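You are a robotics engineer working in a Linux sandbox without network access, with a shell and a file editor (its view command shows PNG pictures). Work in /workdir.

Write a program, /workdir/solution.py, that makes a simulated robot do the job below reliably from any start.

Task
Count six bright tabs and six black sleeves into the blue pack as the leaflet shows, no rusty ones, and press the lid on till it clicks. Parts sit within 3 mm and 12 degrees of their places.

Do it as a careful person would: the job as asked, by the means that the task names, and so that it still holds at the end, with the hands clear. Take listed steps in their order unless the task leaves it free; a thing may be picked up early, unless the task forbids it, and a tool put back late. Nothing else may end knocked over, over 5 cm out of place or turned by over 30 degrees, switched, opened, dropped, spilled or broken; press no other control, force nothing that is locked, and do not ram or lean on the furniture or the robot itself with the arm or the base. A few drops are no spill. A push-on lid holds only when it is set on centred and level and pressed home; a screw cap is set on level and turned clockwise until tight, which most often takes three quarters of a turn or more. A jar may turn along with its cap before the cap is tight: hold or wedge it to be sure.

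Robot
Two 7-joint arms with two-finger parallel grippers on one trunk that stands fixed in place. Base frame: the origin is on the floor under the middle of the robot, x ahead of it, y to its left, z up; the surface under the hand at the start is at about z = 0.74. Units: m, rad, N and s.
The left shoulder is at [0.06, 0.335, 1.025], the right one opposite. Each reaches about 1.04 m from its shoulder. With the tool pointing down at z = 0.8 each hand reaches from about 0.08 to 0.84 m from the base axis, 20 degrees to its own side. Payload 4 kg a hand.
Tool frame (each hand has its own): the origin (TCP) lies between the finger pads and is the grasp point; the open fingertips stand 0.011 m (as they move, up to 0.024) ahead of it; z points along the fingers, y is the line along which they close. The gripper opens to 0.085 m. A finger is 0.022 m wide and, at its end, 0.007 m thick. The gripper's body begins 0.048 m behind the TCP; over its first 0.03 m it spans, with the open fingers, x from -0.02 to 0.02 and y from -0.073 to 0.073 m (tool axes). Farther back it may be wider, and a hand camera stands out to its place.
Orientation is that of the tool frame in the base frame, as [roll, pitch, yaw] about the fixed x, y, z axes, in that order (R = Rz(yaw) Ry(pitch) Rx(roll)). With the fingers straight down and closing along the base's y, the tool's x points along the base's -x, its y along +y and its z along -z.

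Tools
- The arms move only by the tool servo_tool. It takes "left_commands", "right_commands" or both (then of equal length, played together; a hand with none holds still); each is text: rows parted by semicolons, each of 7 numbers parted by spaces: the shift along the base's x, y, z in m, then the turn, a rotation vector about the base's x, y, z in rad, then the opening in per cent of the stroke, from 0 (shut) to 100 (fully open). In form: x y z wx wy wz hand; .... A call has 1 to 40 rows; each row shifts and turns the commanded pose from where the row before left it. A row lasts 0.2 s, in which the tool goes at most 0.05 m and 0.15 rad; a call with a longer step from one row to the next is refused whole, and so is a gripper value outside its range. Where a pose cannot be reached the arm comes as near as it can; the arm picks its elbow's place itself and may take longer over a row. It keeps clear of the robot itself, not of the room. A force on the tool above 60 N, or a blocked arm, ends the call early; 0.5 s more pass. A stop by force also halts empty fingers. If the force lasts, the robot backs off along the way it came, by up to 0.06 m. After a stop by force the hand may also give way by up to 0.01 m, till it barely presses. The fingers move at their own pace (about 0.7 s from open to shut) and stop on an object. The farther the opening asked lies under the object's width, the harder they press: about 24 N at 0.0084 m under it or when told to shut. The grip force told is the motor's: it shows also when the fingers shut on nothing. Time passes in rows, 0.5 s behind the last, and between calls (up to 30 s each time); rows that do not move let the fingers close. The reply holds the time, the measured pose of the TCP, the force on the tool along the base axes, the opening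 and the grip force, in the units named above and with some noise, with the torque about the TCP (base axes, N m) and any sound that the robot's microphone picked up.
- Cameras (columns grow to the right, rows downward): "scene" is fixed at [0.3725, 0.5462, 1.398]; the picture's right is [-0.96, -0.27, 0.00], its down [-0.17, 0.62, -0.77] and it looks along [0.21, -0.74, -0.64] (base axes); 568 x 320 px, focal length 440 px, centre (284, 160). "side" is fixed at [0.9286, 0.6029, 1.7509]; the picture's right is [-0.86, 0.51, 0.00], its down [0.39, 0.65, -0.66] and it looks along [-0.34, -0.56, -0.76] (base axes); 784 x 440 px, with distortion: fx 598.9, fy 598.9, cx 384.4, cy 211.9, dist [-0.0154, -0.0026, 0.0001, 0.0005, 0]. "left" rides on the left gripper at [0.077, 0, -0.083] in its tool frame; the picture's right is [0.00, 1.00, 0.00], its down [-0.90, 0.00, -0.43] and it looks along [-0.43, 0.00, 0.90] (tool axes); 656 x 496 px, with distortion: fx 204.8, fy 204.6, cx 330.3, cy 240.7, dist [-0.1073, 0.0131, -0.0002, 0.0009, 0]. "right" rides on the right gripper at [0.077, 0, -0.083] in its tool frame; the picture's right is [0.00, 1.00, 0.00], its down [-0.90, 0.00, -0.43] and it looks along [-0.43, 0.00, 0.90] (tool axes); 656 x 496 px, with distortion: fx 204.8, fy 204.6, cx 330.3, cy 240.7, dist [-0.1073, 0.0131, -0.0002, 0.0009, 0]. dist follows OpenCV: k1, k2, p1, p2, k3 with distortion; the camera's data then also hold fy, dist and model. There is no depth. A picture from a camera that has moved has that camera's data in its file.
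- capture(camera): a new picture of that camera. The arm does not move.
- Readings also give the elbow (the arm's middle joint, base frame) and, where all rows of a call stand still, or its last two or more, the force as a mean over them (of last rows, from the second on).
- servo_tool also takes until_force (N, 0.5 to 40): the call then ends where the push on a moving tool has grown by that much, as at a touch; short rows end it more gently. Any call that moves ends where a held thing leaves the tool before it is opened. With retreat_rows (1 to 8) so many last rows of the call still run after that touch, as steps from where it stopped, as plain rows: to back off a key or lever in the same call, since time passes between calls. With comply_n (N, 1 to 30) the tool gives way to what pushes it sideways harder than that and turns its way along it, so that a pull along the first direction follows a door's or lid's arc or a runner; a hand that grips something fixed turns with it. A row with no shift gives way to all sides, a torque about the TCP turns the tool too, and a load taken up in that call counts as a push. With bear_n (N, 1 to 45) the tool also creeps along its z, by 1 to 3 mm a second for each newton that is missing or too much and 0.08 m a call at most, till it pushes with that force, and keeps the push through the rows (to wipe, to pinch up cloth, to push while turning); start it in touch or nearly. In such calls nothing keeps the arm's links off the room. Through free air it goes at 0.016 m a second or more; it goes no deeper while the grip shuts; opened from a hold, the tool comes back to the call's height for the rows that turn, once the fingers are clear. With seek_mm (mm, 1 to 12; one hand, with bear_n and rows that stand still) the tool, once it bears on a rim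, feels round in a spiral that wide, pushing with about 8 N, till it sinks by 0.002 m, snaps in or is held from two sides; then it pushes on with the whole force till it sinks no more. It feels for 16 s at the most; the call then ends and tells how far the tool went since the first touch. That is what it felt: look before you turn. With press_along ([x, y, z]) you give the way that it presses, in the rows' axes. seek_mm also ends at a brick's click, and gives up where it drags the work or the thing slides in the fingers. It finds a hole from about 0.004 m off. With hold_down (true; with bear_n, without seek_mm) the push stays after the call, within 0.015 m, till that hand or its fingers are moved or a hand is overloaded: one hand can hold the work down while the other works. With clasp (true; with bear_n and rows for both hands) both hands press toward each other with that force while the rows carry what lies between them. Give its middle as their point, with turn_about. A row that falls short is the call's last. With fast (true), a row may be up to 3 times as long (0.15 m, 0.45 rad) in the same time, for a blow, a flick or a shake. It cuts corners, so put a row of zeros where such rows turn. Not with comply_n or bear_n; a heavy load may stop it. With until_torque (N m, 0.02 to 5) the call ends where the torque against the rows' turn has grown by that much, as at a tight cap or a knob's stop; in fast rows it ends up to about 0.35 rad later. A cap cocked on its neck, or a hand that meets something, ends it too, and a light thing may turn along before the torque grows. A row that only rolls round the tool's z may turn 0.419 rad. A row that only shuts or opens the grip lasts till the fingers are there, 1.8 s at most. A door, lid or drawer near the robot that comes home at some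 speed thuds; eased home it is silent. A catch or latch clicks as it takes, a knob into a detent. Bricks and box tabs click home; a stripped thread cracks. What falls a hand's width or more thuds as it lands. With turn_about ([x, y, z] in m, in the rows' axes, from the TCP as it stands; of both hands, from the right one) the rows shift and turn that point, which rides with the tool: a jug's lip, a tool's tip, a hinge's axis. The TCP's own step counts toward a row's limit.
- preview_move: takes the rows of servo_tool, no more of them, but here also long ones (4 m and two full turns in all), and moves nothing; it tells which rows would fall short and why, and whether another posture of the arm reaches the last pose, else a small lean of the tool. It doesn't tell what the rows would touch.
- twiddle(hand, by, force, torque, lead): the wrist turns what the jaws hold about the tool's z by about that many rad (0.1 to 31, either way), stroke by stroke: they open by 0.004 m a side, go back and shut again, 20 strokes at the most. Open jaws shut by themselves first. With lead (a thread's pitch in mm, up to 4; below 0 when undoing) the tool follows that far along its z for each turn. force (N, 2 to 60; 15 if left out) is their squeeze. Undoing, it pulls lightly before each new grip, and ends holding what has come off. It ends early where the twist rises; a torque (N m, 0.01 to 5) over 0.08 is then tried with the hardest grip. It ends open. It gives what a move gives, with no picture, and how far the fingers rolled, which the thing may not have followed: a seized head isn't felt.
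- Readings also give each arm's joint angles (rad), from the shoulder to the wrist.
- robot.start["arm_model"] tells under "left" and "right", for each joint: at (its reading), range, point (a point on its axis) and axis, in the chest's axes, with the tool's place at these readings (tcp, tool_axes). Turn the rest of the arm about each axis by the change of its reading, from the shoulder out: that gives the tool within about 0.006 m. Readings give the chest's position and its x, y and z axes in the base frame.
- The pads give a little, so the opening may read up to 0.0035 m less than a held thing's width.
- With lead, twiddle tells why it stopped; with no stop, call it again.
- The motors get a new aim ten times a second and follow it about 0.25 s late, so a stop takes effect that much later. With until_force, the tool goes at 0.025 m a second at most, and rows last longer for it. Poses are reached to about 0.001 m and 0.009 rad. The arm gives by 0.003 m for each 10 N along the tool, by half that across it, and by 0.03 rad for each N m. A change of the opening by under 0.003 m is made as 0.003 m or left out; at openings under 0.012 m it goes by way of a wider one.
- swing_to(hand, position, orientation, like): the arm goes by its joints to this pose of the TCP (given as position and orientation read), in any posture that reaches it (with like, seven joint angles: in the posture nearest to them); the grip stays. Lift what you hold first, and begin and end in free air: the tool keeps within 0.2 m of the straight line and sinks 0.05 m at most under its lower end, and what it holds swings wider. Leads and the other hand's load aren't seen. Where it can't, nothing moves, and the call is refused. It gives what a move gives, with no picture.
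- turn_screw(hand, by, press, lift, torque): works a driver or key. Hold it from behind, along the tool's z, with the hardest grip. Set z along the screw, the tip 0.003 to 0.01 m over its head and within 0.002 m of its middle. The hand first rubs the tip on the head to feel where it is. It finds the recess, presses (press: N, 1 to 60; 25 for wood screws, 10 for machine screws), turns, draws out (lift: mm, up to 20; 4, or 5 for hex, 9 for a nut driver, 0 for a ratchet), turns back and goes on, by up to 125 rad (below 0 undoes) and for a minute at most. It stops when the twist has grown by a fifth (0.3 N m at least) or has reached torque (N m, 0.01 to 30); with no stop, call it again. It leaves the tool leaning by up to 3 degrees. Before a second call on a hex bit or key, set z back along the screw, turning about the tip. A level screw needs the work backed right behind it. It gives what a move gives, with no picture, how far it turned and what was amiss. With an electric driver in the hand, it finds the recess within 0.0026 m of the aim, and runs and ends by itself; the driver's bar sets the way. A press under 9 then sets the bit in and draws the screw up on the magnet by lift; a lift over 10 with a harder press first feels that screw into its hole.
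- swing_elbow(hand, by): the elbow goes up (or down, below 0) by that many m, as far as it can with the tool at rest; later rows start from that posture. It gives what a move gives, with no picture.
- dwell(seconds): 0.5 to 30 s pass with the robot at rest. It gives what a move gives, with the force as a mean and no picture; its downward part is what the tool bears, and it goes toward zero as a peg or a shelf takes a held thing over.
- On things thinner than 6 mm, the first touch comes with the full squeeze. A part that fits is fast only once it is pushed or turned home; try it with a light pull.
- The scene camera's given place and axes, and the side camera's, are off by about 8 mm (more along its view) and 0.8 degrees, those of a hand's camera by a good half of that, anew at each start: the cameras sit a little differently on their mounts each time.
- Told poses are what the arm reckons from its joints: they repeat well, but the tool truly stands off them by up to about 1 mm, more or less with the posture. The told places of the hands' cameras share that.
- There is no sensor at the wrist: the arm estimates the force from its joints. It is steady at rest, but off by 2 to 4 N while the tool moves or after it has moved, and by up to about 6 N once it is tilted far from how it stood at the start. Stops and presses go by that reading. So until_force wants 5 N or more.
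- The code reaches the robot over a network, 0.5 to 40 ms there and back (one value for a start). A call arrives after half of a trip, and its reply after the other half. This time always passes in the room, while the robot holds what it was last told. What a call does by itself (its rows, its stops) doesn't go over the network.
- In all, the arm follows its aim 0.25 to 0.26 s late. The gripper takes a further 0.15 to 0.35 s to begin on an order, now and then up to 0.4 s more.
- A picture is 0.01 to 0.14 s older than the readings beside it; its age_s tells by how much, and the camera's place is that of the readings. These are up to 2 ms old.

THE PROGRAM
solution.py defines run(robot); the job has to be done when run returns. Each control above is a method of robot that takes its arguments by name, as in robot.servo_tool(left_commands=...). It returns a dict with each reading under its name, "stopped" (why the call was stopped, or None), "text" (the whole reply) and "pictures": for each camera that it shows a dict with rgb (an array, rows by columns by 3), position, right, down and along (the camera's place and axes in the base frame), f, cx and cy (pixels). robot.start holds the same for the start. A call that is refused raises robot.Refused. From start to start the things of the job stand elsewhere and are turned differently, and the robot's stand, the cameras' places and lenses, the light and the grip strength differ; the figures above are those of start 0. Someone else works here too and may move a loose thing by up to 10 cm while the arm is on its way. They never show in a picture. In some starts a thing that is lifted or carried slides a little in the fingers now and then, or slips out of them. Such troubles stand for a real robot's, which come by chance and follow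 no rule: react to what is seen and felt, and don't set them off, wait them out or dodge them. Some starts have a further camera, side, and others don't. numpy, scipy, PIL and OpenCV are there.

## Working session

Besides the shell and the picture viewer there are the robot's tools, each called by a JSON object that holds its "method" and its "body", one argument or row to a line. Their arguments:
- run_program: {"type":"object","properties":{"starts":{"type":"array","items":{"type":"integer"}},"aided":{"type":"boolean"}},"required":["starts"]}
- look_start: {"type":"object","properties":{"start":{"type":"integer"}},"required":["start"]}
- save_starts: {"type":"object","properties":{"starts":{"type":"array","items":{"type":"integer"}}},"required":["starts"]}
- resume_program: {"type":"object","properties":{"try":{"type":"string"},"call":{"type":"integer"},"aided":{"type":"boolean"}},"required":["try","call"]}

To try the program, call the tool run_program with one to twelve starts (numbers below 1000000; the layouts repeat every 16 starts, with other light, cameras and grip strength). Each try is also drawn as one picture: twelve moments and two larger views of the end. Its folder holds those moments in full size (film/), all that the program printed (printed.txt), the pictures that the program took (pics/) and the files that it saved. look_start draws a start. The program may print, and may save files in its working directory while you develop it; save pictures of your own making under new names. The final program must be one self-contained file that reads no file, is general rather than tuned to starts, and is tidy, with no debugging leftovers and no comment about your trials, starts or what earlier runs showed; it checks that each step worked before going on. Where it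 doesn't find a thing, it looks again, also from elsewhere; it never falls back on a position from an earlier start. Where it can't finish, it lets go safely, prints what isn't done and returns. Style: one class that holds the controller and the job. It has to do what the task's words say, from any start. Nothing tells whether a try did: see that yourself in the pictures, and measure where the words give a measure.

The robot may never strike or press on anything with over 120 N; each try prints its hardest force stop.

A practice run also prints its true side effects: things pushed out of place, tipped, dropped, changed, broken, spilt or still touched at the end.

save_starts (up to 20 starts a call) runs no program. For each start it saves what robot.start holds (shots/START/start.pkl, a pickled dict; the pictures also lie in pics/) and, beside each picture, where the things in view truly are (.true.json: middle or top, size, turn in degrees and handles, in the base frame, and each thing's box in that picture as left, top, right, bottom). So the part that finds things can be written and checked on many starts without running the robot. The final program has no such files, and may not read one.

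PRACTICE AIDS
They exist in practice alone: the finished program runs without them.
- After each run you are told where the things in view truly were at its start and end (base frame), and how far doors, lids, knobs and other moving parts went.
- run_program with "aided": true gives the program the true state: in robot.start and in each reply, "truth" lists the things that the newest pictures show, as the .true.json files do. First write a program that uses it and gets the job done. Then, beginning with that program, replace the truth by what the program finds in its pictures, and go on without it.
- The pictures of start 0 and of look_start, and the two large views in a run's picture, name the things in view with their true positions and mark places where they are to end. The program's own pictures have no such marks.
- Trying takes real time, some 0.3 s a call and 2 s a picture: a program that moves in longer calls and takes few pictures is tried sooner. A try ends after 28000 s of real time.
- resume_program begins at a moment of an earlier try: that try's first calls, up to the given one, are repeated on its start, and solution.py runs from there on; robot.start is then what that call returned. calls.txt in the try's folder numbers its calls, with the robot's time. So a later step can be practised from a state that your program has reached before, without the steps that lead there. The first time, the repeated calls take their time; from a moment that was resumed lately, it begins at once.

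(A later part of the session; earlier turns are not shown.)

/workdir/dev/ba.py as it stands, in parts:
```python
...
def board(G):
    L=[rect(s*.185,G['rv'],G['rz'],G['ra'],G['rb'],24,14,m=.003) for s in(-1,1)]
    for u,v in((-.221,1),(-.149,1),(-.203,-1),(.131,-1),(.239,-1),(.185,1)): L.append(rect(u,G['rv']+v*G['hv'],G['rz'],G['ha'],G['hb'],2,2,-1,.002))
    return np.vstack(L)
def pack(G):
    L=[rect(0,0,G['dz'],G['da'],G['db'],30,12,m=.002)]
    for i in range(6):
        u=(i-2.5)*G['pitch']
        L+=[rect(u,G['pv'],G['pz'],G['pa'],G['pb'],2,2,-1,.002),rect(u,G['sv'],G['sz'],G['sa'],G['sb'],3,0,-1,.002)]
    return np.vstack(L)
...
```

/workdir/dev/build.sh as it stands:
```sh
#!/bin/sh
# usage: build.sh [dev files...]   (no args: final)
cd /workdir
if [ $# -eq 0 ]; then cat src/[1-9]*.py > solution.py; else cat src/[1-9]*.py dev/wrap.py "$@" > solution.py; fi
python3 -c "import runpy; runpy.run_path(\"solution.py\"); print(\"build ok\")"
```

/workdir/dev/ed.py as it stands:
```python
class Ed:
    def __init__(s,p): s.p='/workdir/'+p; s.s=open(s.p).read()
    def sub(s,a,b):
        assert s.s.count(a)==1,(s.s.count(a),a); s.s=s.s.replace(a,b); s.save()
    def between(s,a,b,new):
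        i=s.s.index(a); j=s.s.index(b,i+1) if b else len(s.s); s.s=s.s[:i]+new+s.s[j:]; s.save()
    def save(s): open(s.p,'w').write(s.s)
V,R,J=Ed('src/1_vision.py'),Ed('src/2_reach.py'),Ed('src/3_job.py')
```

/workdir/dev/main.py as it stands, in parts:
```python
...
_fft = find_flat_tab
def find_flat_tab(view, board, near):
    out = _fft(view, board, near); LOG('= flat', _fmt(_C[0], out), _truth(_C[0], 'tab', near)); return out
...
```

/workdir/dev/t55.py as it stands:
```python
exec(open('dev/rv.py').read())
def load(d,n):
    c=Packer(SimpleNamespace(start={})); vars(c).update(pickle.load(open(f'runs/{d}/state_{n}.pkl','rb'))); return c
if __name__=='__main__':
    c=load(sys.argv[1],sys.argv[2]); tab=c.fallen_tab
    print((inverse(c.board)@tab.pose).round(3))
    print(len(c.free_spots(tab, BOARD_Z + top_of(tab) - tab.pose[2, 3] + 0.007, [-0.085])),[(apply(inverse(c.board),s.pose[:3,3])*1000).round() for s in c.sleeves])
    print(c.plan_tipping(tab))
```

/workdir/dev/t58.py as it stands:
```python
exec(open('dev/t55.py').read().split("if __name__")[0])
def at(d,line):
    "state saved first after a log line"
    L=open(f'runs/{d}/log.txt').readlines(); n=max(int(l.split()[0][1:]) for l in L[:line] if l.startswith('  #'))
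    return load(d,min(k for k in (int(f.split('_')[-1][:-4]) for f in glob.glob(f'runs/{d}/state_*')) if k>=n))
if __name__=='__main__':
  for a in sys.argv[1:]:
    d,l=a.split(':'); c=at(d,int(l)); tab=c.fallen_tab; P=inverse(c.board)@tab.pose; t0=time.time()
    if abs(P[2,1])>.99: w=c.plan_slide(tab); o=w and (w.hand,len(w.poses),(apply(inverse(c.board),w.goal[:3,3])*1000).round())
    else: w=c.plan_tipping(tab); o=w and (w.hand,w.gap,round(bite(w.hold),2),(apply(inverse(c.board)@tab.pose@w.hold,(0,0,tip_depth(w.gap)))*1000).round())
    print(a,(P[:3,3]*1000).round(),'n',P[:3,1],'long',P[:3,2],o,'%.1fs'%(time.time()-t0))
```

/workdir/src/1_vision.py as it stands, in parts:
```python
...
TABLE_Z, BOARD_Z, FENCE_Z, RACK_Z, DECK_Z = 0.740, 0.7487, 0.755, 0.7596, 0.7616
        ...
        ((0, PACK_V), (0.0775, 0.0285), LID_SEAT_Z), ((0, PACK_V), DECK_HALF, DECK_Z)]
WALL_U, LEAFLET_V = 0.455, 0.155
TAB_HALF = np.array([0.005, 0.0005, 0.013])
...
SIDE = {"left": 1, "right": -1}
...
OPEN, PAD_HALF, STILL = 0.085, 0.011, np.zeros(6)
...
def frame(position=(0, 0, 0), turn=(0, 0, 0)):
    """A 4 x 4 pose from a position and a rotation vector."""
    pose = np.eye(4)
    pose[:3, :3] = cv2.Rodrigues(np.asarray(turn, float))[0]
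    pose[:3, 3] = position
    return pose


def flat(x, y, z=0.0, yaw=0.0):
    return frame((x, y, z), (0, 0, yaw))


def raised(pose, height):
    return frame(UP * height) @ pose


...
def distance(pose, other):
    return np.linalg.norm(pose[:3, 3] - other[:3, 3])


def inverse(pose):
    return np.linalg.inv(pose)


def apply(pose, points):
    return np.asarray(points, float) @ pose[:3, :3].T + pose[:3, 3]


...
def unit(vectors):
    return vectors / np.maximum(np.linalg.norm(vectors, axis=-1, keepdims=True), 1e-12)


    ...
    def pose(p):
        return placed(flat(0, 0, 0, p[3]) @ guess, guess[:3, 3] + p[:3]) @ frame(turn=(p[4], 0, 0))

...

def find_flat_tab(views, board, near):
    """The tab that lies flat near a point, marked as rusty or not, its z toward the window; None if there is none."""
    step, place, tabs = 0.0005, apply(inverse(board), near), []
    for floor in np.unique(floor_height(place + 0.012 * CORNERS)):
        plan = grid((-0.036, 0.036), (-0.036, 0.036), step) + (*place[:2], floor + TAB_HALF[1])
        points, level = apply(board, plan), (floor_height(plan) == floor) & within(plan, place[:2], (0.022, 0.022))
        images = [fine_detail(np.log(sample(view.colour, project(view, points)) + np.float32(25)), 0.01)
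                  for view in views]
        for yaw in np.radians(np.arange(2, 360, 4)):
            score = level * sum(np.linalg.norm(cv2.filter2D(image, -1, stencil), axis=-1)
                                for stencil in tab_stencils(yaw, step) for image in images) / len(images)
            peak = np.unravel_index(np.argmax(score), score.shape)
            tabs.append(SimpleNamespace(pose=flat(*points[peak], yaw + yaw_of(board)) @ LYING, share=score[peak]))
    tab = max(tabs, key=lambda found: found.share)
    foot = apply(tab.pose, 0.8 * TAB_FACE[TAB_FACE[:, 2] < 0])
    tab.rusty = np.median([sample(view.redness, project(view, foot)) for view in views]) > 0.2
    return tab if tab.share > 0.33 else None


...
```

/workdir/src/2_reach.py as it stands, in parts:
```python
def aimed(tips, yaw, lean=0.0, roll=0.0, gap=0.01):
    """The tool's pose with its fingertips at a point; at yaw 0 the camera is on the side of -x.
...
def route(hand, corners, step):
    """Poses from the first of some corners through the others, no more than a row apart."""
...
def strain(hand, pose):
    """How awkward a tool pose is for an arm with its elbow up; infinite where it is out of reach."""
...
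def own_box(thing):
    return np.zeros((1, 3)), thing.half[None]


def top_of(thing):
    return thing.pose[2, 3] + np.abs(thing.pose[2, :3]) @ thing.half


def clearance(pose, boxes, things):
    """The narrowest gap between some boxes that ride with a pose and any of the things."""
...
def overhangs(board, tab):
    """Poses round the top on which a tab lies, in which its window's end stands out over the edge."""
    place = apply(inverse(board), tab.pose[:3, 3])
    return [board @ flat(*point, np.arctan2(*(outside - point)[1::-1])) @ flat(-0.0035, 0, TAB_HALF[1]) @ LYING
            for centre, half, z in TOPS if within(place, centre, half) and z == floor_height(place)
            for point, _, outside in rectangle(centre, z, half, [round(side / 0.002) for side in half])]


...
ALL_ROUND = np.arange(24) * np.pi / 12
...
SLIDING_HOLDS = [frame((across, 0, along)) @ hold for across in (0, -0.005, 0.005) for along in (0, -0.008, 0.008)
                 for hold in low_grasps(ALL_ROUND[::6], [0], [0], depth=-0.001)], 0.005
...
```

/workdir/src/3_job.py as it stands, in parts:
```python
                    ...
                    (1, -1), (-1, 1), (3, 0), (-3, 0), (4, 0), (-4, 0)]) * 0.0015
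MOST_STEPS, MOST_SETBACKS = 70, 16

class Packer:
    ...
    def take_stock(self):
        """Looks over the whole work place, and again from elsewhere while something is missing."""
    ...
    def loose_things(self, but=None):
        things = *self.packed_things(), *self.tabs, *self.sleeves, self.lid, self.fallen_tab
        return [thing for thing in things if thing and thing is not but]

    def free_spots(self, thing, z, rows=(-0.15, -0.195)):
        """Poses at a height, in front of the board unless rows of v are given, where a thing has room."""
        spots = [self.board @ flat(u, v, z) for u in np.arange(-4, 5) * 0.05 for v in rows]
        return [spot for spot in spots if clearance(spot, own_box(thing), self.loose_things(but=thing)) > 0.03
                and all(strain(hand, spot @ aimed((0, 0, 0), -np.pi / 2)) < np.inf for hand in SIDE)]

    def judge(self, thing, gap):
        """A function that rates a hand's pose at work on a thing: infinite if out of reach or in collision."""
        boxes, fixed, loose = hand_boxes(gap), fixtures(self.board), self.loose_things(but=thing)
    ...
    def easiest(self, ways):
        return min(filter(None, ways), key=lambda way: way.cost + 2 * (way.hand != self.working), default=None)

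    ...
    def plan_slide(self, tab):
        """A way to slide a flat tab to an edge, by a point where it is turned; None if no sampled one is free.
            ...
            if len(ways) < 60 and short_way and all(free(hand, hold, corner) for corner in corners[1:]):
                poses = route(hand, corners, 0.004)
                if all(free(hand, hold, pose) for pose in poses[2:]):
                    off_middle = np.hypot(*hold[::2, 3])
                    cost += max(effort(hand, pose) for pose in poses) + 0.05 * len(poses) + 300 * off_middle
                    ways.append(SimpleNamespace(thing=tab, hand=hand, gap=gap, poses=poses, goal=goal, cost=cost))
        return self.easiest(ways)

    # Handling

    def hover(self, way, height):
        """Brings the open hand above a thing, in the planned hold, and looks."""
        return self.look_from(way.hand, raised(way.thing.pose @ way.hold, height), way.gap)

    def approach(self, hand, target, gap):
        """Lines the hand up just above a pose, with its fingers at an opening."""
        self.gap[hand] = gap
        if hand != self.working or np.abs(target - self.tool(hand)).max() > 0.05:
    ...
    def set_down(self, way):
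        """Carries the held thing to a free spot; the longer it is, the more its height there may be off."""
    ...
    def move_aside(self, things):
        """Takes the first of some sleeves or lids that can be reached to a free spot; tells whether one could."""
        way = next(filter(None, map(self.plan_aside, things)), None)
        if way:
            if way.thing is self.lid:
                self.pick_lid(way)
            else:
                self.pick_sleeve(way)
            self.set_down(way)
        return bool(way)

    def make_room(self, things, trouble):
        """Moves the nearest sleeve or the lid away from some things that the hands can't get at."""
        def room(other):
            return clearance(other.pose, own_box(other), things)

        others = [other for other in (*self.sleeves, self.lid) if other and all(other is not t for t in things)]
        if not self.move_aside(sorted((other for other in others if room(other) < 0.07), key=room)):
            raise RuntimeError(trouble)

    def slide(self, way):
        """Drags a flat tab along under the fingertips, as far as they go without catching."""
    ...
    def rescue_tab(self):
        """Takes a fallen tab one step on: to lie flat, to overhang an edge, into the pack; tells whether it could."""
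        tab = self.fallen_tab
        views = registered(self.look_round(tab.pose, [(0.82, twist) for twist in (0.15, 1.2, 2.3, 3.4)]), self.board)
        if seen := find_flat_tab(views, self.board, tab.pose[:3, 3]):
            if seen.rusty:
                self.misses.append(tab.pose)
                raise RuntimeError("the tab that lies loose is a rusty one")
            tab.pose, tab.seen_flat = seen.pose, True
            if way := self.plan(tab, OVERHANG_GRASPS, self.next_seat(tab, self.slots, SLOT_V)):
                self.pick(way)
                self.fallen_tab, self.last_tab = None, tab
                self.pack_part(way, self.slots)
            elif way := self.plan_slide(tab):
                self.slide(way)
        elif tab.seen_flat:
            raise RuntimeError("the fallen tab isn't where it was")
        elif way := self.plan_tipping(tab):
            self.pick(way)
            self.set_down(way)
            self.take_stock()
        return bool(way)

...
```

```bash
cd /workdir && python3 - <<'E'
exec(open('/workdir/dev/ed.py').read())
V.sub("WALL_U, LEAFLET_V = 0.455, 0.155","LANE_U, WALL_U, LEAFLET_V = 0.101, 0.455, 0.155")
V.sub('''def find_flat_tab(views, board, near):
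    """The tab that lies flat near a point,''','''def find_flat_tab(views, board, guess):
    """The tab that lies flat near a pose,''')
V.sub("step, place, tabs = 0.0005, apply(inverse(board), near), []","step, place, tabs = 0.0005, apply(inverse(board), guess[:3, 3]), []")
V.sub('''    return tab if tab.share > 0.33 else None
''','''    expected = abs(guess[2, 1]) > 0.98 and distance(tab.pose, guess) < 0.006
    return tab if tab.share > (0.24 if expected else 0.33) else None
''')
R.sub("flat(-0.0035, 0, TAB_HALF[1])","flat(-0.0025, 0, TAB_HALF[1])")
J.sub("find_flat_tab(views, self.board, tab.pose[:3, 3])","find_flat_tab(views, self.board, tab.pose)")
J.sub('''        spots = [self.board @ flat(u, v, z) for u in np.arange(-4, 5) * 0.05 for v in rows]
        return [spot for spot in spots if clearance(spot, own_box(thing), self.loose_things(but=thing)) > 0.03
                and all(strain(hand, spot @ aimed((0, 0, 0), -np.pi / 2)) < np.inf for hand in SIDE)]
''','''        spots = [self.board @ flat(u, v, z) for u in np.arange(-4, 5) * 0.05 for v in rows]
        for other in self.loose_things(but=thing):
            room = ELBOW_ROOM if other is self.fallen_tab else 0.03
            spots = [spot for spot in spots if clearance(spot, own_box(thing), [other]) > room]
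        return [spot for spot in spots if max(strain(hand, spot @ aimed(STILL[:3], -np.pi / 2)) for hand in SIDE) < np.inf]
'''.replace("ELBOW_ROOM","WORKING_ROOM").replace('''        return [spot for spot in spots if max(strain(hand, spot @ aimed(STILL[:3], -np.pi / 2)) for hand in SIDE) < np.inf]
''','''        return [spot for spot in spots
                if all(strain(hand, spot @ aimed((0, 0, 0), -np.pi / 2)) < np.inf for hand in SIDE)]
'''))
J.sub("if room(other) < 0.07)","if room(other) < WORKING_ROOM)")
J.sub("MOST_STEPS, MOST_SETBACKS = 70, 16","WORKING_ROOM = 0.07\nMOST_STEPS, MOST_SETBACKS = 70, 16")
J.sub('''    # Handling
''','''    def plan_clearing(self, tab):
        """A straight way to slide a tab off what it leans on or, once it is down, by a lane beside the pack."""
        gap, start = SLIDING_HOLDS[1], apply(inverse(self.board), np.r_[tab.pose[:2, 3], top_of(tab) + 0.0005])
        effort, lane = self.judge(tab, gap), np.copysign(LANE_U, start[0])
        if tab.seen_flat and start[2] < FENCE_Z:
            shifts = [(lane, v, start[2]) - start for v in (-0.08, max(start[1], 0.02))]
        else:
            shifts = sorted((0.026 * flat(0, 0, 0, yaw)[:3, 0] for yaw in ALL_ROUND), key=lambda shift: shift[1])
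        for shift in (shift for shift in shifts if np.linalg.norm(shift) > 0.008):
            ways = []
            for hand, yaw in product(SIDE, ALL_ROUND[::6]):
                ends = [self.board @ aimed(start + way, yaw) for way in (0.003 * unit(shift), shift)]
                poses, goal = route(hand, ends, 0.004), frame(self.board[:3, :3] @ shift) @ tab.pose
                cost = max(effort(hand, pose) for pose in (*poses, raised(ends[1], BOARD_Z + 0.001 - start[2])))
                if cost < np.inf:
                    ways.append(SimpleNamespace(thing=tab, hand=hand, gap=gap, poses=poses, goal=goal, cost=cost))
            if ways:
                return self.easiest(ways)
        return None

    # Handling
''')
J.sub('''            elif way := self.plan_slide(tab):''','''            elif way := self.plan_slide(tab) or self.plan_clearing(tab):''')
J.sub('''            self.set_down(way)
            self.take_stock()
        return bool(way)''','''            self.set_down(way)
            self.take_stock()
        elif way := self.plan_clearing(tab):
            self.slide(way)
            self.take_stock()
        return bool(way)''')
E
sed -i 's/^    print(a,(P/    tab.seen_flat=abs(P[2,1])>.99; w=c.plan_clearing(tab); print(w and (w.hand,(apply(inverse(c.board),w.goal[:3,3])*1000).round()),end=" ")\n    print(a,(P/' dev/t58.py; python3 dev/t58.py 026_start3:205 026_start3:432 026_start2:350 026_start7:148 026_start7:617 026_start9:180 024_start4:183 024_start48:144
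```

```text
('right', array([ 87.,  12., 754.])) 026_start3:205 [ 62.   5. 754.] n [0.34 0.34 0.88] long [-0.84 -0.32  0.44] None 0.3s
('left', array([ 87.,  12., 755.])) 026_start3:432 [ 62.   5. 755.] n [0.36 0.14 0.92] long [-0.87 -0.32  0.38] None 0.3s
None 026_start2:350 [ 23.   5. 757.] n [-0.06  0.33  0.94] long [ 0.23 -0.91  0.33] None 0.6s
None 026_start7:148 [ 71.  11. 749.] n [-0.  0.  1.] long [ 0.79 -0.62  0.  ] None 3.6s
None 026_start7:617 [ 71.  12. 749.] n [-0.  0.  1.] long [ 0.74 -0.67  0.  ] None 4.4s
None 026_start9:180 [103. -32. 758.] n [ 0.21  0.92 -0.33] long [ 0.91 -0.06  0.41] None 0.4s
('right', array([ 99., -33., 753.])) 024_start4:183 [ 86. -11. 753.] n [0.17 0.33 0.93] long [-0.06  0.95 -0.32] None 0.1s
None 024_start48:144 [152.  10. 761.] n [-0.07 -0.01  1.  ] long [-1.   -0.06 -0.08] None 0.3s
```

```bash
cd /workdir && python3 - <<'E'
exec(open('/workdir/dev/ed.py').read())
J.between('''        for shift in (shift for shift in shifts''','''    # Handling''','''        ways = []
        for shift, aside, hand, yaw in product(shifts, (0, -0.003, 0.003), SIDE, ALL_ROUND[::6]):
            ends = [self.board @ aimed(start + way, yaw) for way in (0.003 * unit(shift) + (0, aside, 0), shift)]
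            poses, goal = route(hand, ends, 0.004), frame(self.board[:3, :3] @ shift) @ tab.pose
            cost = max(effort(hand, pose) for pose in (*poses, raised(ends[1], BOARD_Z + 0.001 - start[2])))
            if cost < np.inf and np.linalg.norm(shift) > 0.008:
                cost += 300 * (shift[1] + 2 * abs(aside))
                ways.append(SimpleNamespace(thing=tab, hand=hand, gap=gap, poses=poses, goal=goal, cost=cost))
        return self.easiest(ways)

''')
J.sub("shifts = sorted((0.026 * flat(0, 0, 0, yaw)[:3, 0] for yaw in ALL_ROUND), key=lambda shift: shift[1])","shifts = [0.026 * flat(0, 0, 0, yaw)[:3, 0] for yaw in ALL_ROUND]")
E
python3 dev/t58.py 026_start3:205 026_start3:432 026_start2:350 026_start7:148 026_start7:617 026_start9:180 024_start4:183 | cut -c1-70
sed -i 's/^def find_flat_tab(view, board, near):/def find_flat_tab(view, board, near):/; s/_truth(_C\[0\], .tab., near))/_truth(_C[0], "tab", near[:3, 3]))/' dev/main.py
cat > dev/cfg.py <<'E'
DROPS, TRANSIT, UNTIL = {'sleeve': 2, 'lid': 1}, .6, 'all'; MOST_SETBACKS = 8
E
sh dev/build.sh dev/main.py dev/drop.py dev/cfg.py
```

```text
('right', array([ 87.,  12., 754.])) 026_start3:205 [ 62.   5. 754.] n
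('left', array([ 87.,  12., 755.])) 026_start3:432 [ 62.   5. 755.] n 
None 026_start2:350 [ 23.   5. 757.] n [-0.06  0.33  0.94] long [ 0.23
None 026_start7:148 [ 71.  11. 749.] n [-0.  0.  1.] long [ 0.79 -0.62
('right', array([101.,  20., 749.])) 026_start7:617 [ 71.  12. 749.] n
('right', array([103.,  -6., 758.])) 026_start9:180 [103. -32. 758.] n
('right', array([ 99., -33., 753.])) 024_start4:183 [ 86. -11. 753.] n
build ok
```

{"method": "run_program", "body": {
  "starts": [0,1,2,4,5,6,13,14],
  "aided": true
}}

```text
start 0: the program ran to its end; ended at 825 s after 535 calls; force stops 0; side effects: none; picture: runs/027_start0/film.png
truly, at the start (base frame, m): bright steel tab middle [0.616, 0.158, 0.764], turned -93.0 degrees; black plastic sleeve middle [0.746, 0.126, 0.759], turned 126.0 degrees; black plastic sleeve middle [0.511, -0.006, 0.75], turned -22.0 degrees; bright steel tab middle [0.663, 0.102, 0.764], turned -93.0 degrees; black plastic sleeve middle [0.579, 0.15, 0.759], turned -87.0 degrees; black plastic sleeve middle [0.761, -0.034, 0.75], turned -63.0 degrees; black plastic sleeve middle [0.56, -0.292, 0.759], turned -106.0 degrees; black plastic sleeve middle [0.524, -0.158, 0.759], turned -37.0 degrees; clear pack lid middle [0.715, -0.154, 0.765], turned -112.0 degrees; rusty reject tab middle [0.612, 0.087, 0.764], turned -93.0 degrees; blue pack middle [0.607, -0.08, 0.755], turned -93.0 degrees; counting work board middle [0.637, -0.082, 0.75], turned -93.0 degrees
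truly, at the end (base frame, m): bright steel tab middle [0.624, -0.047, 0.765], turned -93.0 degrees; black plastic sleeve middle [0.598, -0.021, 0.762], turned 87.0 degrees; bright steel tab middle [0.623, -0.07, 0.765], turned -93.0 degrees; black plastic sleeve middle [0.595, -0.068, 0.762], turned 87.0 degrees; bright steel tab middle [0.626, -0.023, 0.765], turned -93.0 degrees; black plastic sleeve middle [0.596, -0.044, 0.762], turned -90.0 degrees; black plastic sleeve middle [0.592, -0.115, 0.762], turned -94.0 degrees; bright steel tab middle [0.622, -0.093, 0.765], turned -93.0 degrees; bright steel tab middle [0.619, -0.14, 0.765], turned -93.0 degrees; black plastic sleeve middle [0.591, -0.138, 0.762], turned 87.0 degrees; black plastic sleeve middle [0.593, -0.091, 0.762], turned 87.0 degrees; bright steel tab middle [0.619, -0.116, 0.765], turned -94.0 degrees; clear pack lid middle [0.607, -0.08, 0.768], turned -93.0 degrees; rusty reject tab middle [0.643, -0.232, 0.764], turned -93.0 degrees; rusty reject tab middle [0.612, 0.087, 0.764], turned -93.0 degrees; blue pack middle [0.607, -0.08, 0.755], turned -93.0 degrees
Setback: a part slipped from the fingers.
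Setback: dropped on purpose.
Setback: dropped on purpose.
Setback: dropped on purpose.
Setback: the lid isn't where it was.
Done: six tabs and six sleeves are packed, and the lid clicked.
cpu 50

start 1: the program ran to its end; ended at 946 s after 628 calls; force stops 0; side effects: none; picture: runs/027_start1/film.png
truly, at the start (base frame, m): bright steel tab middle [0.587, 0.211, 0.764], turned -86.0 degrees; black plastic sleeve middle [0.694, 0.15, 0.759], turned 138.0 degrees; black plastic sleeve middle [0.519, 0.13, 0.759], turned 156.0 degrees; bright steel tab middle [0.641, 0.16, 0.764], turned -86.0 degrees; black plastic sleeve middle [0.509, -0.04, 0.75], turned 109.0 degrees; black plastic sleeve middle [0.757, -0.089, 0.75], turned 66.0 degrees; black plastic sleeve middle [0.743, -0.212, 0.759], turned -94.0 degrees; black plastic sleeve middle [0.541, -0.137, 0.759], turned 25.0 degrees; clear pack lid middle [0.713, 0.008, 0.765], turned -84.0 degrees; rusty reject tab middle [0.592, 0.139, 0.764], turned -86.0 degrees; blue pack middle [0.608, -0.027, 0.755], turned -86.0 degrees; counting work board middle [0.637, -0.025, 0.75], turned -86.0 degrees
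truly, at the end (base frame, m): bright steel tab middle [0.623, -0.016, 0.765], turned -86.0 degrees; black plastic sleeve middle [0.594, 0.006, 0.762], turned 94.0 degrees; bright steel tab middle [0.621, 0.008, 0.765], turned -86.0 degrees; black plastic sleeve middle [0.596, -0.018, 0.762], turned 94.0 degrees; black plastic sleeve middle [0.593, 0.029, 0.762], turned 93.0 degrees; black plastic sleeve middle [0.6, -0.088, 0.762], turned 92.0 degrees; bright steel tab middle [0.625, -0.04, 0.765], turned -86.0 degrees; bright steel tab middle [0.626, -0.063, 0.765], turned -86.0 degrees; black plastic sleeve middle [0.598, -0.064, 0.762], turned -95.0 degrees; black plastic sleeve middle [0.596, -0.041, 0.762], turned 94.0 degrees; bright steel tab middle [0.628, -0.087, 0.765], turned -86.0 degrees; clear pack lid middle [0.609, -0.029, 0.768], turned -86.0 degrees; rusty reject tab middle [0.592, 0.139, 0.764], turned -86.0 degrees; rusty reject tab middle [0.662, -0.173, 0.764], turned -86.0 degrees; blue pack middle [0.609, -0.029, 0.755], turned -86.0 degrees; counting work board middle [0.638, -0.025, 0.75], turned -86.0 degrees
Setback: dropped on purpose.
Setback: dropped on purpose.
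Setback: dropped on purpose.
Setback: the lid isn't where it was.
Setback: the lid isn't where it was.
Setback: the lid isn't where it was.
Setback: the lid isn't where it was.
Done: six tabs and six sleeves are packed, and the lid clicked.
cpu 62

start 2: the program ran to its end; ended at 576 s after 362 calls; force stops 0; side effects: none; picture: runs/027_start2/film.png
truly, at the start (base frame, m): bright steel tab middle [0.575, 0.194, 0.764], turned -91.0 degrees; black plastic sleeve middle [0.501, -0.038, 0.759], turned 55.0 degrees; black plastic sleeve middle [0.501, 0.131, 0.759], turned 77.0 degrees; bright steel tab middle [0.623, 0.139, 0.764], turned -91.0 degrees; black plastic sleeve middle [0.52, 0.099, 0.759], turned -126.0 degrees; black plastic sleeve middle [0.595, 0.059, 0.759], turned -71.0 degrees; black plastic sleeve middle [0.519, -0.258, 0.759], turned 94.0 degrees; black plastic sleeve middle [0.747, -0.114, 0.75], turned 22.0 degrees; bright steel tab middle [0.615, -0.267, 0.764], turned -91.0 degrees; clear pack lid middle [0.673, -0.006, 0.765], turned 71.0 degrees; blue pack middle [0.575, -0.045, 0.755], turned -91.0 degrees; counting work board middle [0.604, -0.046, 0.75], turned -91.0 degrees
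truly, at the end (base frame, m): bright steel tab middle [0.588, -0.009, 0.765], turned -91.0 degrees; black plastic sleeve middle [0.559, -0.079, 0.762], turned 90.0 degrees; bright steel tab middle [0.588, -0.033, 0.765], turned -91.0 degrees; black plastic sleeve middle [0.562, 0.015, 0.762], turned 88.0 degrees; bright steel tab middle [0.589, 0.015, 0.765], turned -91.0 degrees; black plastic sleeve middle [0.561, -0.009, 0.762], turned -92.0 degrees; black plastic sleeve middle [0.561, -0.032, 0.762], turned -91.0 degrees; bright steel tab middle [0.587, -0.057, 0.765], turned -91.0 degrees; bright steel tab middle [0.587, -0.079, 0.765], turned -91.0 degrees; black plastic sleeve middle [0.408, -0.043, 0.744], turned -150.0 degrees; black plastic sleeve middle [0.56, -0.055, 0.762], turned 91.0 degrees; bright steel tab middle [0.586, -0.103, 0.765], turned -90.0 degrees; clear pack lid middle [0.673, -0.006, 0.765], turned 71.0 degrees; rusty reject tab middle [0.616, -0.195, 0.764], turned -91.0 degrees; blue pack middle [0.573, -0.044, 0.755], turned -91.0 degrees; counting work board middle [0.604, -0.046, 0.75], turned -91.0 degrees
Setback: dropped on purpose.
Setback: dropped on purpose.
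Setback: the right arm was stopped on its way.
Setback: the right arm was stopped on its way.
Setback: the right arm was stopped on its way.
Setback: the right arm was stopped on its way.
Setback: the right arm was stopped on its way.
Setback: the right arm was stopped on its way.
Setback: the right arm was stopped on its way.
Setback: the right arm was stopped on its way.
Setback: the right arm was stopped on its way.
Setback: the right arm was stopped on its way.
Not done: the hands aren't clear.
Not done: 0 tabs and 1 sleeves are missing from the pack, and the lid isn't pressed on.
cpu 28

start 4: the program ran to its end; ended at 1037 s after 671 calls; force stops 0; side effects: none; picture: runs/027_start4/film.png
truly, at the start (base frame, m): bright steel tab middle [0.686, 0.121, 0.764], turned -97.0 degrees; black plastic sleeve middle [0.781, 0.182, 0.75], turned -172.0 degrees; bright steel tab middle [0.673, 0.013, 0.764], turned -97.0 degrees; black plastic sleeve middle [0.835, 0.04, 0.744], turned 83.0 degrees; bright steel tab middle [0.729, 0.061, 0.764], turned -97.0 degrees; black plastic sleeve middle [0.606, -0.131, 0.759], turned -149.0 degrees; black plastic sleeve middle [0.617, -0.217, 0.759], turned -86.0 degrees; bright steel tab middle [0.639, -0.283, 0.764], turned -97.0 degrees; bright steel tab middle [0.635, -0.318, 0.764], turned -97.0 degrees; black plastic sleeve middle [0.623, -0.06, 0.759], turned -27.0 degrees; black plastic sleeve middle [0.708, -0.021, 0.759], turned -9.0 degrees; bright steel tab middle [0.683, -0.342, 0.764], turned -97.0 degrees; clear pack lid middle [0.767, -0.228, 0.765], turned -108.0 degrees; rusty reject tab middle [0.678, 0.049, 0.764], turned -97.0 degrees; rusty reject tab middle [0.691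, -0.27, 0.764], turned -97.0 degrees; blue pack middle [0.663, -0.117, 0.755], turned -97.0 degrees
truly, at the end (base frame, m): bright steel tab middle [0.682, -0.084, 0.765], turned -97.0 degrees; black plastic sleeve middle [0.652, -0.105, 0.762], turned 82.0 degrees; bright steel tab middle [0.68, -0.107, 0.765], turned -97.0 degrees; black plastic sleeve middle [0.657, -0.058, 0.762], turned 83.0 degrees; bright steel tab middle [0.685, -0.061, 0.765], turned -97.0 degrees; black plastic sleeve middle [0.646, -0.151, 0.762], turned -91.0 degrees; black plastic sleeve middle [0.649, -0.128, 0.762], turned -97.0 degrees; bright steel tab middle [0.677, -0.13, 0.765], turned -97.0 degrees; bright steel tab middle [0.674, -0.154, 0.765], turned -97.0 degrees; black plastic sleeve middle [0.644, -0.175, 0.762], turned 82.0 degrees; black plastic sleeve middle [0.654, -0.081, 0.762], turned -97.0 degrees; bright steel tab middle [0.671, -0.177, 0.765], turned -97.0 degrees; clear pack lid middle [0.663, -0.118, 0.768], turned -97.0 degrees; rusty reject tab middle [0.691, -0.27, 0.764], turned -97.0 degrees; blue pack middle [0.663, -0.118, 0.755], turned -97.0 degrees; counting work board middle [0.693, -0.121, 0.75], turned -97.0 degrees
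Setback: dropped on purpose.
Setback: dropped on purpose.
Setback: the fingers met something on their way down.
Setback: the right arm was stopped on its way.
Setback: the right arm was stopped on its way.
Setback: the right arm was stopped on its way.
Setback: dropped on purpose.
Done: six tabs and six sleeves are packed, and the lid clicked.
cpu 63

start 5: the program ran to its end; ended at 730 s after 445 calls; force stops 0; side effects: none; picture: runs/027_start5/film.png
truly, at the start (base frame, m): bright steel tab middle [0.666, 0.233, 0.764], turned -87.0 degrees; black plastic sleeve middle [0.572, 0.193, 0.75], turned 83.0 degrees; bright steel tab middle [0.671, 0.125, 0.764], turned -87.0 degrees; black plastic sleeve middle [0.599, 0.083, 0.759], turned 120.0 degrees; bright steel tab middle [0.719, 0.181, 0.764], turned -87.0 degrees; black plastic sleeve middle [0.829, 0.132, 0.75], turned -53.0 degrees; black plastic sleeve middle [0.635, -0.179, 0.759], turned 126.0 degrees; black plastic sleeve middle [0.774, -0.234, 0.759], turned 84.0 degrees; black plastic sleeve middle [0.585, -0.038, 0.75], turned 4.0 degrees; clear pack lid middle [0.774, -0.001, 0.765], turned -87.0 degrees; rusty reject tab middle [0.669, 0.161, 0.764], turned -87.0 degrees; rusty reject tab middle [0.733, -0.152, 0.764], turned -87.0 degrees; blue pack middle [0.682, -0.005, 0.755], turned -87.0 degrees; counting work board middle [0.712, -0.004, 0.75], turned -87.0 degrees
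truly, at the end (base frame, m): bright steel tab middle [0.694, 0.008, 0.765], turned -87.0 degrees; black plastic sleeve middle [0.666, 0.054, 0.762], turned 92.0 degrees; bright steel tab middle [0.694, 0.032, 0.765], turned -87.0 degrees; black plastic sleeve middle [0.668, 0.007, 0.762], turned 95.0 degrees; bright steel tab middle [0.691, 0.055, 0.765], turned -87.0 degrees; black plastic sleeve middle [0.667, 0.03, 0.762], turned -89.0 degrees; black plastic sleeve middle [0.669, -0.017, 0.762], turned 93.0 degrees; bright steel tab middle [0.696, -0.04, 0.765], turned -87.0 degrees; bright steel tab middle [0.697, -0.016, 0.765], turned -87.0 degrees; black plastic sleeve middle [0.671, -0.063, 0.762], turned 92.0 degrees; black plastic sleeve middle [0.67, -0.041, 0.762], turned 92.0 degrees; bright steel tab middle [0.698, -0.063, 0.765], turned -87.0 degrees; clear pack lid middle [0.681, -0.005, 0.768], turned -87.0 degrees; rusty reject tab middle [0.669, 0.161, 0.764], turned -87.0 degrees; rusty reject tab middle [0.733, -0.152, 0.764], turned -87.0 degrees
Setback: dropped on purpose.
Setback: dropped on purpose.
Setback: dropped on purpose.
Done: six tabs and six sleeves are packed, and the lid clicked.
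cpu 39

start 6: the program ran to its end; ended at 832 s after 517 calls; force stops 0; side effects: none; picture: runs/027_start6/film.png
truly, at the start (base frame, m): bright steel tab middle [0.621, 0.12, 0.764], turned -93.0 degrees; black plastic sleeve middle [0.781, -0.176, 0.75], turned 78.0 degrees; black plastic sleeve middle [0.559, 0.021, 0.759], turned 125.0 degrees; bright steel tab middle [0.668, 0.063, 0.764], turned -93.0 degrees; black plastic sleeve middle [0.733, 0.104, 0.759], turned -19.0 degrees; black plastic sleeve middle [0.577, 0.044, 0.759], turned -38.0 degrees; black plastic sleeve middle [0.622, -0.024, 0.759], turned 89.0 degrees; black plastic sleeve middle [0.547, -0.049, 0.759], turned -173.0 degrees; bright steel tab middle [0.644, -0.342, 0.764], turned -93.0 degrees; clear pack lid middle [0.745, -0.058, 0.765], turned -87.0 degrees; blue pack middle [0.612, -0.119, 0.755], turned -93.0 degrees; counting work board middle [0.642, -0.12, 0.75], turned -93.0 degrees
truly, at the end (base frame, m): bright steel tab middle [0.629, -0.084, 0.765], turned -93.0 degrees; black plastic sleeve middle [0.604, -0.06, 0.762], turned 87.0 degrees; bright steel tab middle [0.628, -0.109, 0.765], turned -93.0 degrees; black plastic sleeve middle [0.601, -0.107, 0.762], turned 89.0 degrees; bright steel tab middle [0.63, -0.061, 0.765], turned -93.0 degrees; black plastic sleeve middle [0.597, -0.177, 0.762], turned 84.0 degrees; black plastic sleeve middle [0.602, -0.084, 0.762], turned -93.0 degrees; bright steel tab middle [0.626, -0.132, 0.765], turned -94.0 degrees; bright steel tab middle [0.624, -0.155, 0.765], turned -93.0 degrees; black plastic sleeve middle [0.599, -0.131, 0.762], turned 87.0 degrees; black plastic sleeve middle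 [0.598, -0.154, 0.762], turned -95.0 degrees; bright steel tab middle [0.624, -0.178, 0.765], turned -93.0 degrees; clear pack lid middle [0.613, -0.119, 0.768], turned -93.0 degrees; rusty reject tab middle [0.648, -0.27, 0.764], turned -93.0 degrees; blue pack middle [0.613, -0.119, 0.755], turned -93.0 degrees; counting work board middle [0.642, -0.12, 0.75], turned -93.0 degrees
Setback: dropped on purpose.
Setback: dropped on purpose.
Setback: dropped on purpose.
Done: six tabs and six sleeves are packed, and the lid clicked.
cpu 41

start 13: the program ran to its end; ended at 819 s after 568 calls; force stops 0; side effects: none; picture: runs/027_start13/film.png
truly, at the start (base frame, m): bright steel tab middle [0.605, 0.232, 0.764], turned -84.0 degrees; black plastic sleeve middle [0.754, 0.088, 0.759], turned 129.0 degrees; bright steel tab middle [0.617, 0.125, 0.764], turned -84.0 degrees; black plastic sleeve middle [0.518, 0.024, 0.75], turned -90.0 degrees; bright steel tab middle [0.661, 0.184, 0.764], turned -84.0 degrees; black plastic sleeve middle [0.591, 0.09, 0.759], turned -39.0 degrees; black plastic sleeve middle [0.781, -0.238, 0.759], turned -12.0 degrees; bright steel tab middle [0.655, -0.207, 0.764], turned -84.0 degrees; black plastic sleeve middle [0.616, -0.206, 0.759], turned 94.0 degrees; black plastic sleeve middle [0.563, -0.173, 0.75], turned -64.0 degrees; bright steel tab middle [0.707, -0.219, 0.764], turned -84.0 degrees; clear pack lid middle [0.773, -0.097, 0.765], turned -105.0 degrees; rusty reject tab middle [0.613, 0.161, 0.764], turned -84.0 degrees; rusty reject tab middle [0.699, -0.148, 0.764], turned -84.0 degrees; blue pack middle [0.637, -0.005, 0.755], turned -84.0 degrees; counting work board middle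 [0.667, -0.001, 0.75], turned -84.0 degrees
truly, at the end (base frame, m): bright steel tab middle [0.651, 0.01, 0.765], turned -83.0 degrees; black plastic sleeve middle [0.636, 0.05, 0.766], turned 109.0 degrees; bright steel tab middle [0.649, 0.033, 0.765], turned -83.0 degrees; black plastic sleeve middle [0.624, 0.007, 0.762], turned -83.0 degrees; bright steel tab middle [0.646, 0.057, 0.765], turned -83.0 degrees; black plastic sleeve middle [0.621, 0.03, 0.762], turned -84.0 degrees; black plastic sleeve middle [0.632, -0.064, 0.762], turned 97.0 degrees; bright steel tab middle [0.656, -0.036, 0.765], turned -84.0 degrees; bright steel tab middle [0.654, -0.014, 0.765], turned -84.0 degrees; black plastic sleeve middle [0.627, -0.016, 0.762], turned 96.0 degrees; black plastic sleeve middle [0.629, -0.039, 0.762], turned -84.0 degrees; bright steel tab middle [0.657, -0.06, 0.765], turned -84.0 degrees; clear pack lid middle [0.773, -0.097, 0.765], turned -105.0 degrees; rusty reject tab middle [0.613, 0.161, 0.764], turned -84.0 degrees; rusty reject tab middle [0.699, -0.148, 0.764], turned -84.0 degrees; blue pack middle [0.638, -0.003, 0.755], turned -84.0 degrees
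Setback: dropped on purpose.
Setback: dropped on purpose.
Setback: a part slipped from the fingers.
Setback: the fingers met something on their way down.
Setback: the fingers found nothing.
Setback: no sleeve was found within reach.
Setback: no sleeve was found within reach.
Setback: no sleeve was found within reach.
Setback: no sleeve was found within reach.
Not done: 0 tabs and 1 sleeves are missing from the pack, and the lid isn't pressed on.
cpu 56

start 14: the program ran to its end; ended at 1603 s after 1014 calls; force stops 0; side effects: none; picture: runs/027_start14/film.png
truly, at the start (base frame, m): black plastic sleeve middle [0.52, 0.233, 0.75], turned -85.0 degrees; black plastic sleeve middle [0.523, 0.2, 0.759], turned 135.0 degrees; black plastic sleeve middle [0.546, -0.158, 0.759], turned 28.0 degrees; black plastic sleeve middle [0.567, -0.359, 0.75], turned -67.0 degrees; black plastic sleeve middle [0.707, -0.06, 0.759], turned 169.0 degrees; black plastic sleeve middle [0.68, 0.042, 0.759], turned 39.0 degrees; clear pack lid middle [0.511, 0.022, 0.765], turned 88.0 degrees; blue pack middle [0.578, -0.06, 0.755], turned -93.0 degrees; counting work board middle [0.608, -0.062, 0.75], turned -93.0 degrees
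truly, at the end (base frame, m): bright steel tab middle [0.594, -0.048, 0.765], turned -93.0 degrees; black plastic sleeve middle [0.548, 0.071, 0.759], turned -98.0 degrees; bright steel tab middle [0.595, -0.025, 0.765], turned -93.0 degrees; black plastic sleeve middle [0.566, -0.046, 0.762], turned 88.0 degrees; bright steel tab middle [0.596, -0.002, 0.765], turned -93.0 degrees; black plastic sleeve middle [0.566, -0.07, 0.762], turned 87.0 degrees; black plastic sleeve middle [0.42, 0.047, 0.744], turned -63.0 degrees; bright steel tab middle [0.593, -0.072, 0.765], turned -93.0 degrees; bright steel tab middle [0.592, -0.096, 0.765], turned -93.0 degrees; black plastic sleeve middle [0.569, 0.001, 0.762], turned -91.0 degrees; black plastic sleeve middle [0.568, -0.023, 0.762], turned 87.0 degrees; bright steel tab middle [0.591, -0.118, 0.765], turned -93.0 degrees; clear pack lid middle [0.511, 0.022, 0.765], turned 88.0 degrees; rusty reject tab middle [0.616, -0.211, 0.764], turned -93.0 degrees; rusty reject tab middle [0.581, 0.107, 0.764], turned -93.0 degrees; blue pack middle [0.579, -0.059, 0.755], turned -93.0 degrees
Setback: a part slipped from the fingers.
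Setback: dropped on purpose.
Setback: dropped on purpose.
Setback: a part slipped from the fingers.
Not done: 0 tabs and 2 sleeves are missing from the pack, and the lid isn't pressed on.
cpu 56
```

```bash
cd /workdir && cat > dev/show3.sh <<'E'
#!/bin/sh
# sleeve/lid recovery log: RUN FROMLINE N
grep -n -v '^  #' runs/$1/log.txt | awk -F: -v a=${2:-0} '$1>=a' | grep -v ':> \(step\|pack_part\|park\|tour\|refit\|look_for\|let_go\|take_stock\|insert\|set_down\|look_down\|pick_lid\)' | sed 's/\.[0-9],/,/g; s/= stock RR 111111/S /; s/ fallen None//' | awk '/= left/{printf " [%s]", $3; next} /= refit/{sub(/^[0-9]*:= refit/,""); printf " rf%s", $0; next} {printf "\n%s", $0}END{print ""}' | cut -c1-${4:-210} | head -${3:-20}
E
for s in 2 4; do grep -B1 '!! .* stopped' runs/027_start$s/log.txt | grep '^  #' | head -4 | cut -c1-330; done; for s in 2 4 13 14; do echo "== $s"; sh dev/show3.sh 027_start$s $(grep -n 'dropped on' runs/027_start$s/log.txt | sed -n 2p | cut -d: -f1) 16; done
```

```text
  #353 servo r t=564.5 [0.4176, -0.0555, 0.836] F [-0.6, -1.3, -1.5] gap 0.0331 0.0  stopped in row 11 (right hand): the arm was blocked (upper arm on something outside) {'the right upper arm leant on something, up to 64 N': '', 'hardest press of base, trunk or arm so far': '64 N', 'stops so far': 1}
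  #354 servo r t=566.0 [0.4085, -0.0917, 0.8686] F [1.5, 0.5, -1.6] gap 0.0331 0.1  stopped in row 5 (right hand): the arm was blocked (upper arm on something outside) {'the right upper arm leant on something, up to 62 N': '', 'hardest press of base, trunk or arm so far': '64 N', 'stops so far': 2}
  #355 servo r t=567.7 [0.4021, -0.0953, 0.8759] F [0.1, -0.2, 0.4] gap 0.0331 0.0  stopped in row 3 (right hand): the arm was blocked (upper arm on something outside) {'the right upper arm leant on something, up to 54 N': '', 'hardest press of base, trunk or arm so far': '64 N', 'stops so far': 3}
  #356 servo r t=569.0 [0.3973, -0.1245, 0.9012] F [-0.2, 0.0, -0.5] gap 0.0331 0.0  stopped in row 4 (right hand): the arm was blocked (upper arm on something outside) {'the right upper arm leant on something, up to 42 N': '', 'hardest press of base, trunk or arm so far': '64 N', 'stops so far': 4}
  #334 servo r t=511.0 [0.6269, -0.1777, 0.8375] F [1.1, 3.3, 0.8] gap 0.0326 0.0  stopped in row 8 (right hand): the arm was blocked (upper arm on something outside) {'the right upper arm leant on something, up to 104 N': '', 'hardest press of base, trunk or arm so far': '101 N', 'stops so far': 1}
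  #371 servo r t=558.8 [0.6191, -0.1828, 0.8332] F [0.7, 1.3, -3.0] gap 0.0326 0.1  stopped in row 8 (right hand): the arm was blocked (upper arm on something outside) {'the right upper arm leant on something, up to 44 N': '', 'hardest press of base, trunk or arm so far': '101 N', 'stops so far': 2}
  #406 servo r t=602.9 [0.6311, -0.1821, 0.8314] F [-0.7, 2.7, -1.8] gap 0.0333 0.1  stopped in row 8 (right hand): the arm was blocked (upper arm on something outside) {'the right upper arm leant on something, up to 134 N': '', 'hardest press of base, trunk or arm so far': '126 N', 'stops so far': 3}
== 2

319:!! step dropped on purpose
364:S 001000 (-173,-106,759,y161 s0.98) (-142,-87,759,y146 s0.95) (65,144,750,y98 s0.92) (-25,-85,752,y-74 L1.00 s0.92) (66,-36,765,y-133 L1.00 s0.84) lid (-41,68,765,y162 s0.90) rf (-142,-87,759,y146 s1.00) (-
375:> pick right cost2.8 lean0/0 (-143,-87,759,y146 s0.95) [0.2] [-0.3]
396:= packed (-36,-44,762,y-1,t0) rf (64,144,750,y111 s0.94) (64,144,750,y113,t0) rf (64,144,750,y113 s0.92) (64,144,750,y113,t0)
407:> pick right cost3.5 lean11/11 (64,144,750,y111 s0.92) [-0.1] [-0.1]
426:= packed (10,-44,762,y182,t0) rf (-174,-106,759,y168 s1.00) (-175,-106,759,y168,t0) rf (-174,-106,759,y175 s1.00) (-175,-106,759,y168,t0)
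440:> pick left cost1.8 lean0/0 (-174,-106,759,y168 s0.98) [-0.3] [-0.7]
459:= packed (-60,-43,762,y179,t0) rf (-26,-83,752,y-74 L1.00 s0.85) (-26,-85,753,y196,t90)
467:> pick right cost7.8 lean60/30 (-26,-83,752,y-74 L1.00 s0.92) [-0.5] [-1.0] rf (51,-147,750,y29 s1.00) (50,-147,750,y211,t0) rf (51,-147,750,y40 s1.00) (50,-147,750,y211,t0)
492:> pick right cost1.9 lean0/0 (51,-147,750,y29 s0.92) [-0.3] [-0.2]
515:= packed (33,-44,762,y181,t0) rf (66,-36,765,y-131 L1.00 s0.78) (65,-36,766,y138,t90)
521:> pick right cost9.0 lean35/35 (66,-36,765,y-131 L1.00 s0.84) [-0.5] [-0.1]
536:!! step the right arm was stopped on its way
540:!! let_go the right arm was stopped on its way
544:!! let_go the right arm was stopped on its way
== 4

357:!! step dropped on purpose
402:S 000110 (-63,-71,752,y-12 L1.00 s1.00) (-310,51,750,y91 s0.97) (-175,122,744,y89 L1.00 s0.87) (-99,12,752,y54 L1.00 s0.86) lid (97,85,765,y-12 s0.92) rf (-311,51,750,y107 s1.00) (-310,52,750,y-75,t0) rf (-
415:> pick left cost4.5 lean11/11 (-311,52,750,y107 s0.97) [-0.1] [0.3]
435:= packed (-10,-43,762,y179,t0) rf (-61,-63,752,y-2 L1.00 s0.55) 
443:> pick right cost1.2 lean0/0 (-61,-63,752,y-2 L1.00 s1.00) [5.6]
448:!! step the fingers met something on their way down
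491:S 001110 (28,-91,752,y-12 L1.00 s0.97) (-99,11,752,y54 L1.00 s0.84) (-175,121,744,y89 L1.00 s0.83) lid (97,85,765,y-12 s0.89)
494:!! step the right arm was stopped on its way
539:S 001110 (28,-90,752,y-11 L1.00 s0.94) (-99,12,752,y53 L1.00 s0.85) (-175,122,744,y89 L1.00 s0.85) lid (98,85,765,y-11 s0.86)
542:!! step the right arm was stopped on its way
585:S 001110 (28,-91,752,y-12 L1.00 s0.95) (-100,12,752,y54 L1.00 s0.87) (-175,122,744,y89 L1.00 s0.84) lid (98,87,765,y-12 s0.76)
588:!! step the right arm was stopped on its way
632:S 001110 (28,-90,752,y-12 L1.00 s0.96) (-99,11,752,y54 L1.00 s0.84) (-175,121,744,y89 L1.00 s0.80) lid (97,85,765,y-11 s0.84) rf (29,-91,752,y-12 L1.00 s1.00) (28,-91,753,y78,t90)
638:> pick right cost0.6 lean0/0 (29,-91,752,y-12 L1.00 s0.96) [-0.7] [-0.8] rf (-101,-195,744,y31 L1.00 s1.00) (-101,-195,744,y121,t90)
656:> pick right cost6.2 lean54/36 (-101,-195,744,y31 L1.00 s0.96) [0.7] [-0.2] rf (0,-195,750,y121 s1.00) (0,-195,750,y120,t180) rf (0,-195,750,y127 s1.00) (0,-195,750,y120,t180)
== 13

385:!! step dropped on purpose
430:S 011100 (247,87,759,y90 s1.00) (127,-100,759,y1 s0.77) (-54,-38,766,y-83 L1.00 s0.67) lid (107,95,764,y-22 s0.84) rf (126,-100,759,y-2 s1.00) (126,-100,759,y-3,t0) rf (126,-100,759,y1 s1.00) (126,-100,759,
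441:> pick right cost1.9 lean0/0 (126,-100,759,y-2 s0.77) [-0.1]
451:!! step a part slipped from the fingers
496:S 011100 (247,87,759,y90 s1.00) (-55,-34,766,y-76 L0.99 s0.76) (47,-49,772,y21 s0.69) lid (107,95,764,y-22 s0.81) rf (46,-48,772,y-1 s0.92) (47,-48,772,y-1,t0) rf (46,-48,772,y169 s0.89) (47,-48,772,y-1,t0)
507:> pick right cost2.2 lean0/0 (46,-48,772,y-1 s0.69) [-0.2] [0.8]
532:= packed (33,-41,762,y-1,t0) rf (248,86,759,y69 s0.95) (249,86,759,y71,t0) rf (247,86,759,y77 s0.99) (249,86,759,y71,t0)
543:> pick right cost3.4 lean6/6 (247,86,759,y69 s1.00) [-0.0] [-0.5]
565:= packed (59,-41,762,y180,t0) rf (-55,-34,766,y-81 L0.99 s0.99) (-53,-34,766,y188,t90)
571:> pick right cost7.6 lean52/30 (-55,-34,766,y-81 L0.99 s0.76) [8.6]
579:!! step the fingers met something on their way down
622:S 011111 (-54,-33,765,y-79 L1.00 s0.71) lid (107,95,764,y-22 s0.84) rf (-55,-35,765,y-81 L1.00 s0.91) (-53,-33,766,y188,t90)
628:> pick right cost4.9 lean11/11 (-55,-35,765,y-81 L1.00 s0.71) [0.2]
634:!! step the fingers found nothing
679:S 011111 (-54,-25,765,y-77 L1.00 s0.78) lid (107,95,764,y-22 s0.89)
== 14

389:!! step dropped on purpose
436:S 000100 (-106,66,759,y122 s0.96) (-257,-97,759,y55 s0.95) (-5,96,759,y116 s0.88) (49,-34,765,y45 L1.00 s0.87) (-130,-66,757,y79 L-0.02 s0.74) lid (-77,-101,764,y1 s0.59) rf (-256,-99,759,y47 s1.00) (-257,-
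447:> pick left cost2.0 lean0/0 (-256,-98,759,y47 s0.95) [-0.4] [-0.6]
469:= packed (-12,-42,762,y181,t0) rf (-106,66,759,y132 s1.00) (-106,65,759,y132,t0) rf (-106,66,759,y126 s1.00) (-106,65,759,y132,t0)
480:> pick left cost2.7 lean0/0 (-106,66,759,y132 s0.96) [-0.4] [-0.4]
502:= packed (-36,-42,762,y180,t0) rf (-5,97,759,y80 s0.99) (-6,97,759,y262,t0) rf (-6,97,759,y86 s1.00) (-6,97,759,y262,t0)
515:> pick right cost2.8 lean0/0 (-6,97,759,y80 s0.88) [-0.2] [-0.3]
534:= packed (-60,-43,762,y2,t0) rf (47,-34,765,y44 L1.00 s0.83) (48,-35,766,y-45,t90)
540:> pick right cost5.8 lean6/6 (47,-34,765,y44 L1.00 s0.87) [0.5] [0.3] rf (-99,-194,744,y120 L1.00 s1.00) (-99,-194,744,y30,t90)
558:> pick right cost0.4 lean0/0 (-99,-194,744,y120 L1.00 s0.87) [-0.0] [-0.0] rf (-100,-195,744,y120 L1.00 s1.00) (-99,-196,744,y30,t90)
576:> pick right cost0.4 lean0/0 (-100,-195,744,y120 L1.00 s0.87) [0.6] [0.5] rf (-100,-195,744,y119 L1.00 s1.00) (-99,-195,744,y30,t90)
594:> pick right cost0.4 lean0/0 (-100,-195,744,y119 L1.00 s0.87) [-0.0] [0.3] rf (-99,-195,744,y119 L1.00 s1.00) (-99,-196,744,y30,t90)
614:> pick right cost0.4 lean0/0 (-99,-195,744,y119 L1.00 s0.87) [-0.4] [-0.1] rf (-100,-194,744,y119 L1.00 s1.00) (-99,-195,744,y30,t90)
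632:> pick right cost0.4 lean0/0 (-100,-194,744,y119 L1.00 s0.87) [0.2] [0.2] rf (-99,-195,744,y120 L1.00 s1.00) (-99,-195,744,y30,t90)
650:> pick right cost0.4 lean0/0 (-99,-195,744,y120 L1.00 s0.87) [-0.0] [0.1] rf (-100,-195,744,y120 L1.00 s1.00) (-99,-195,744,y30,t90)
```

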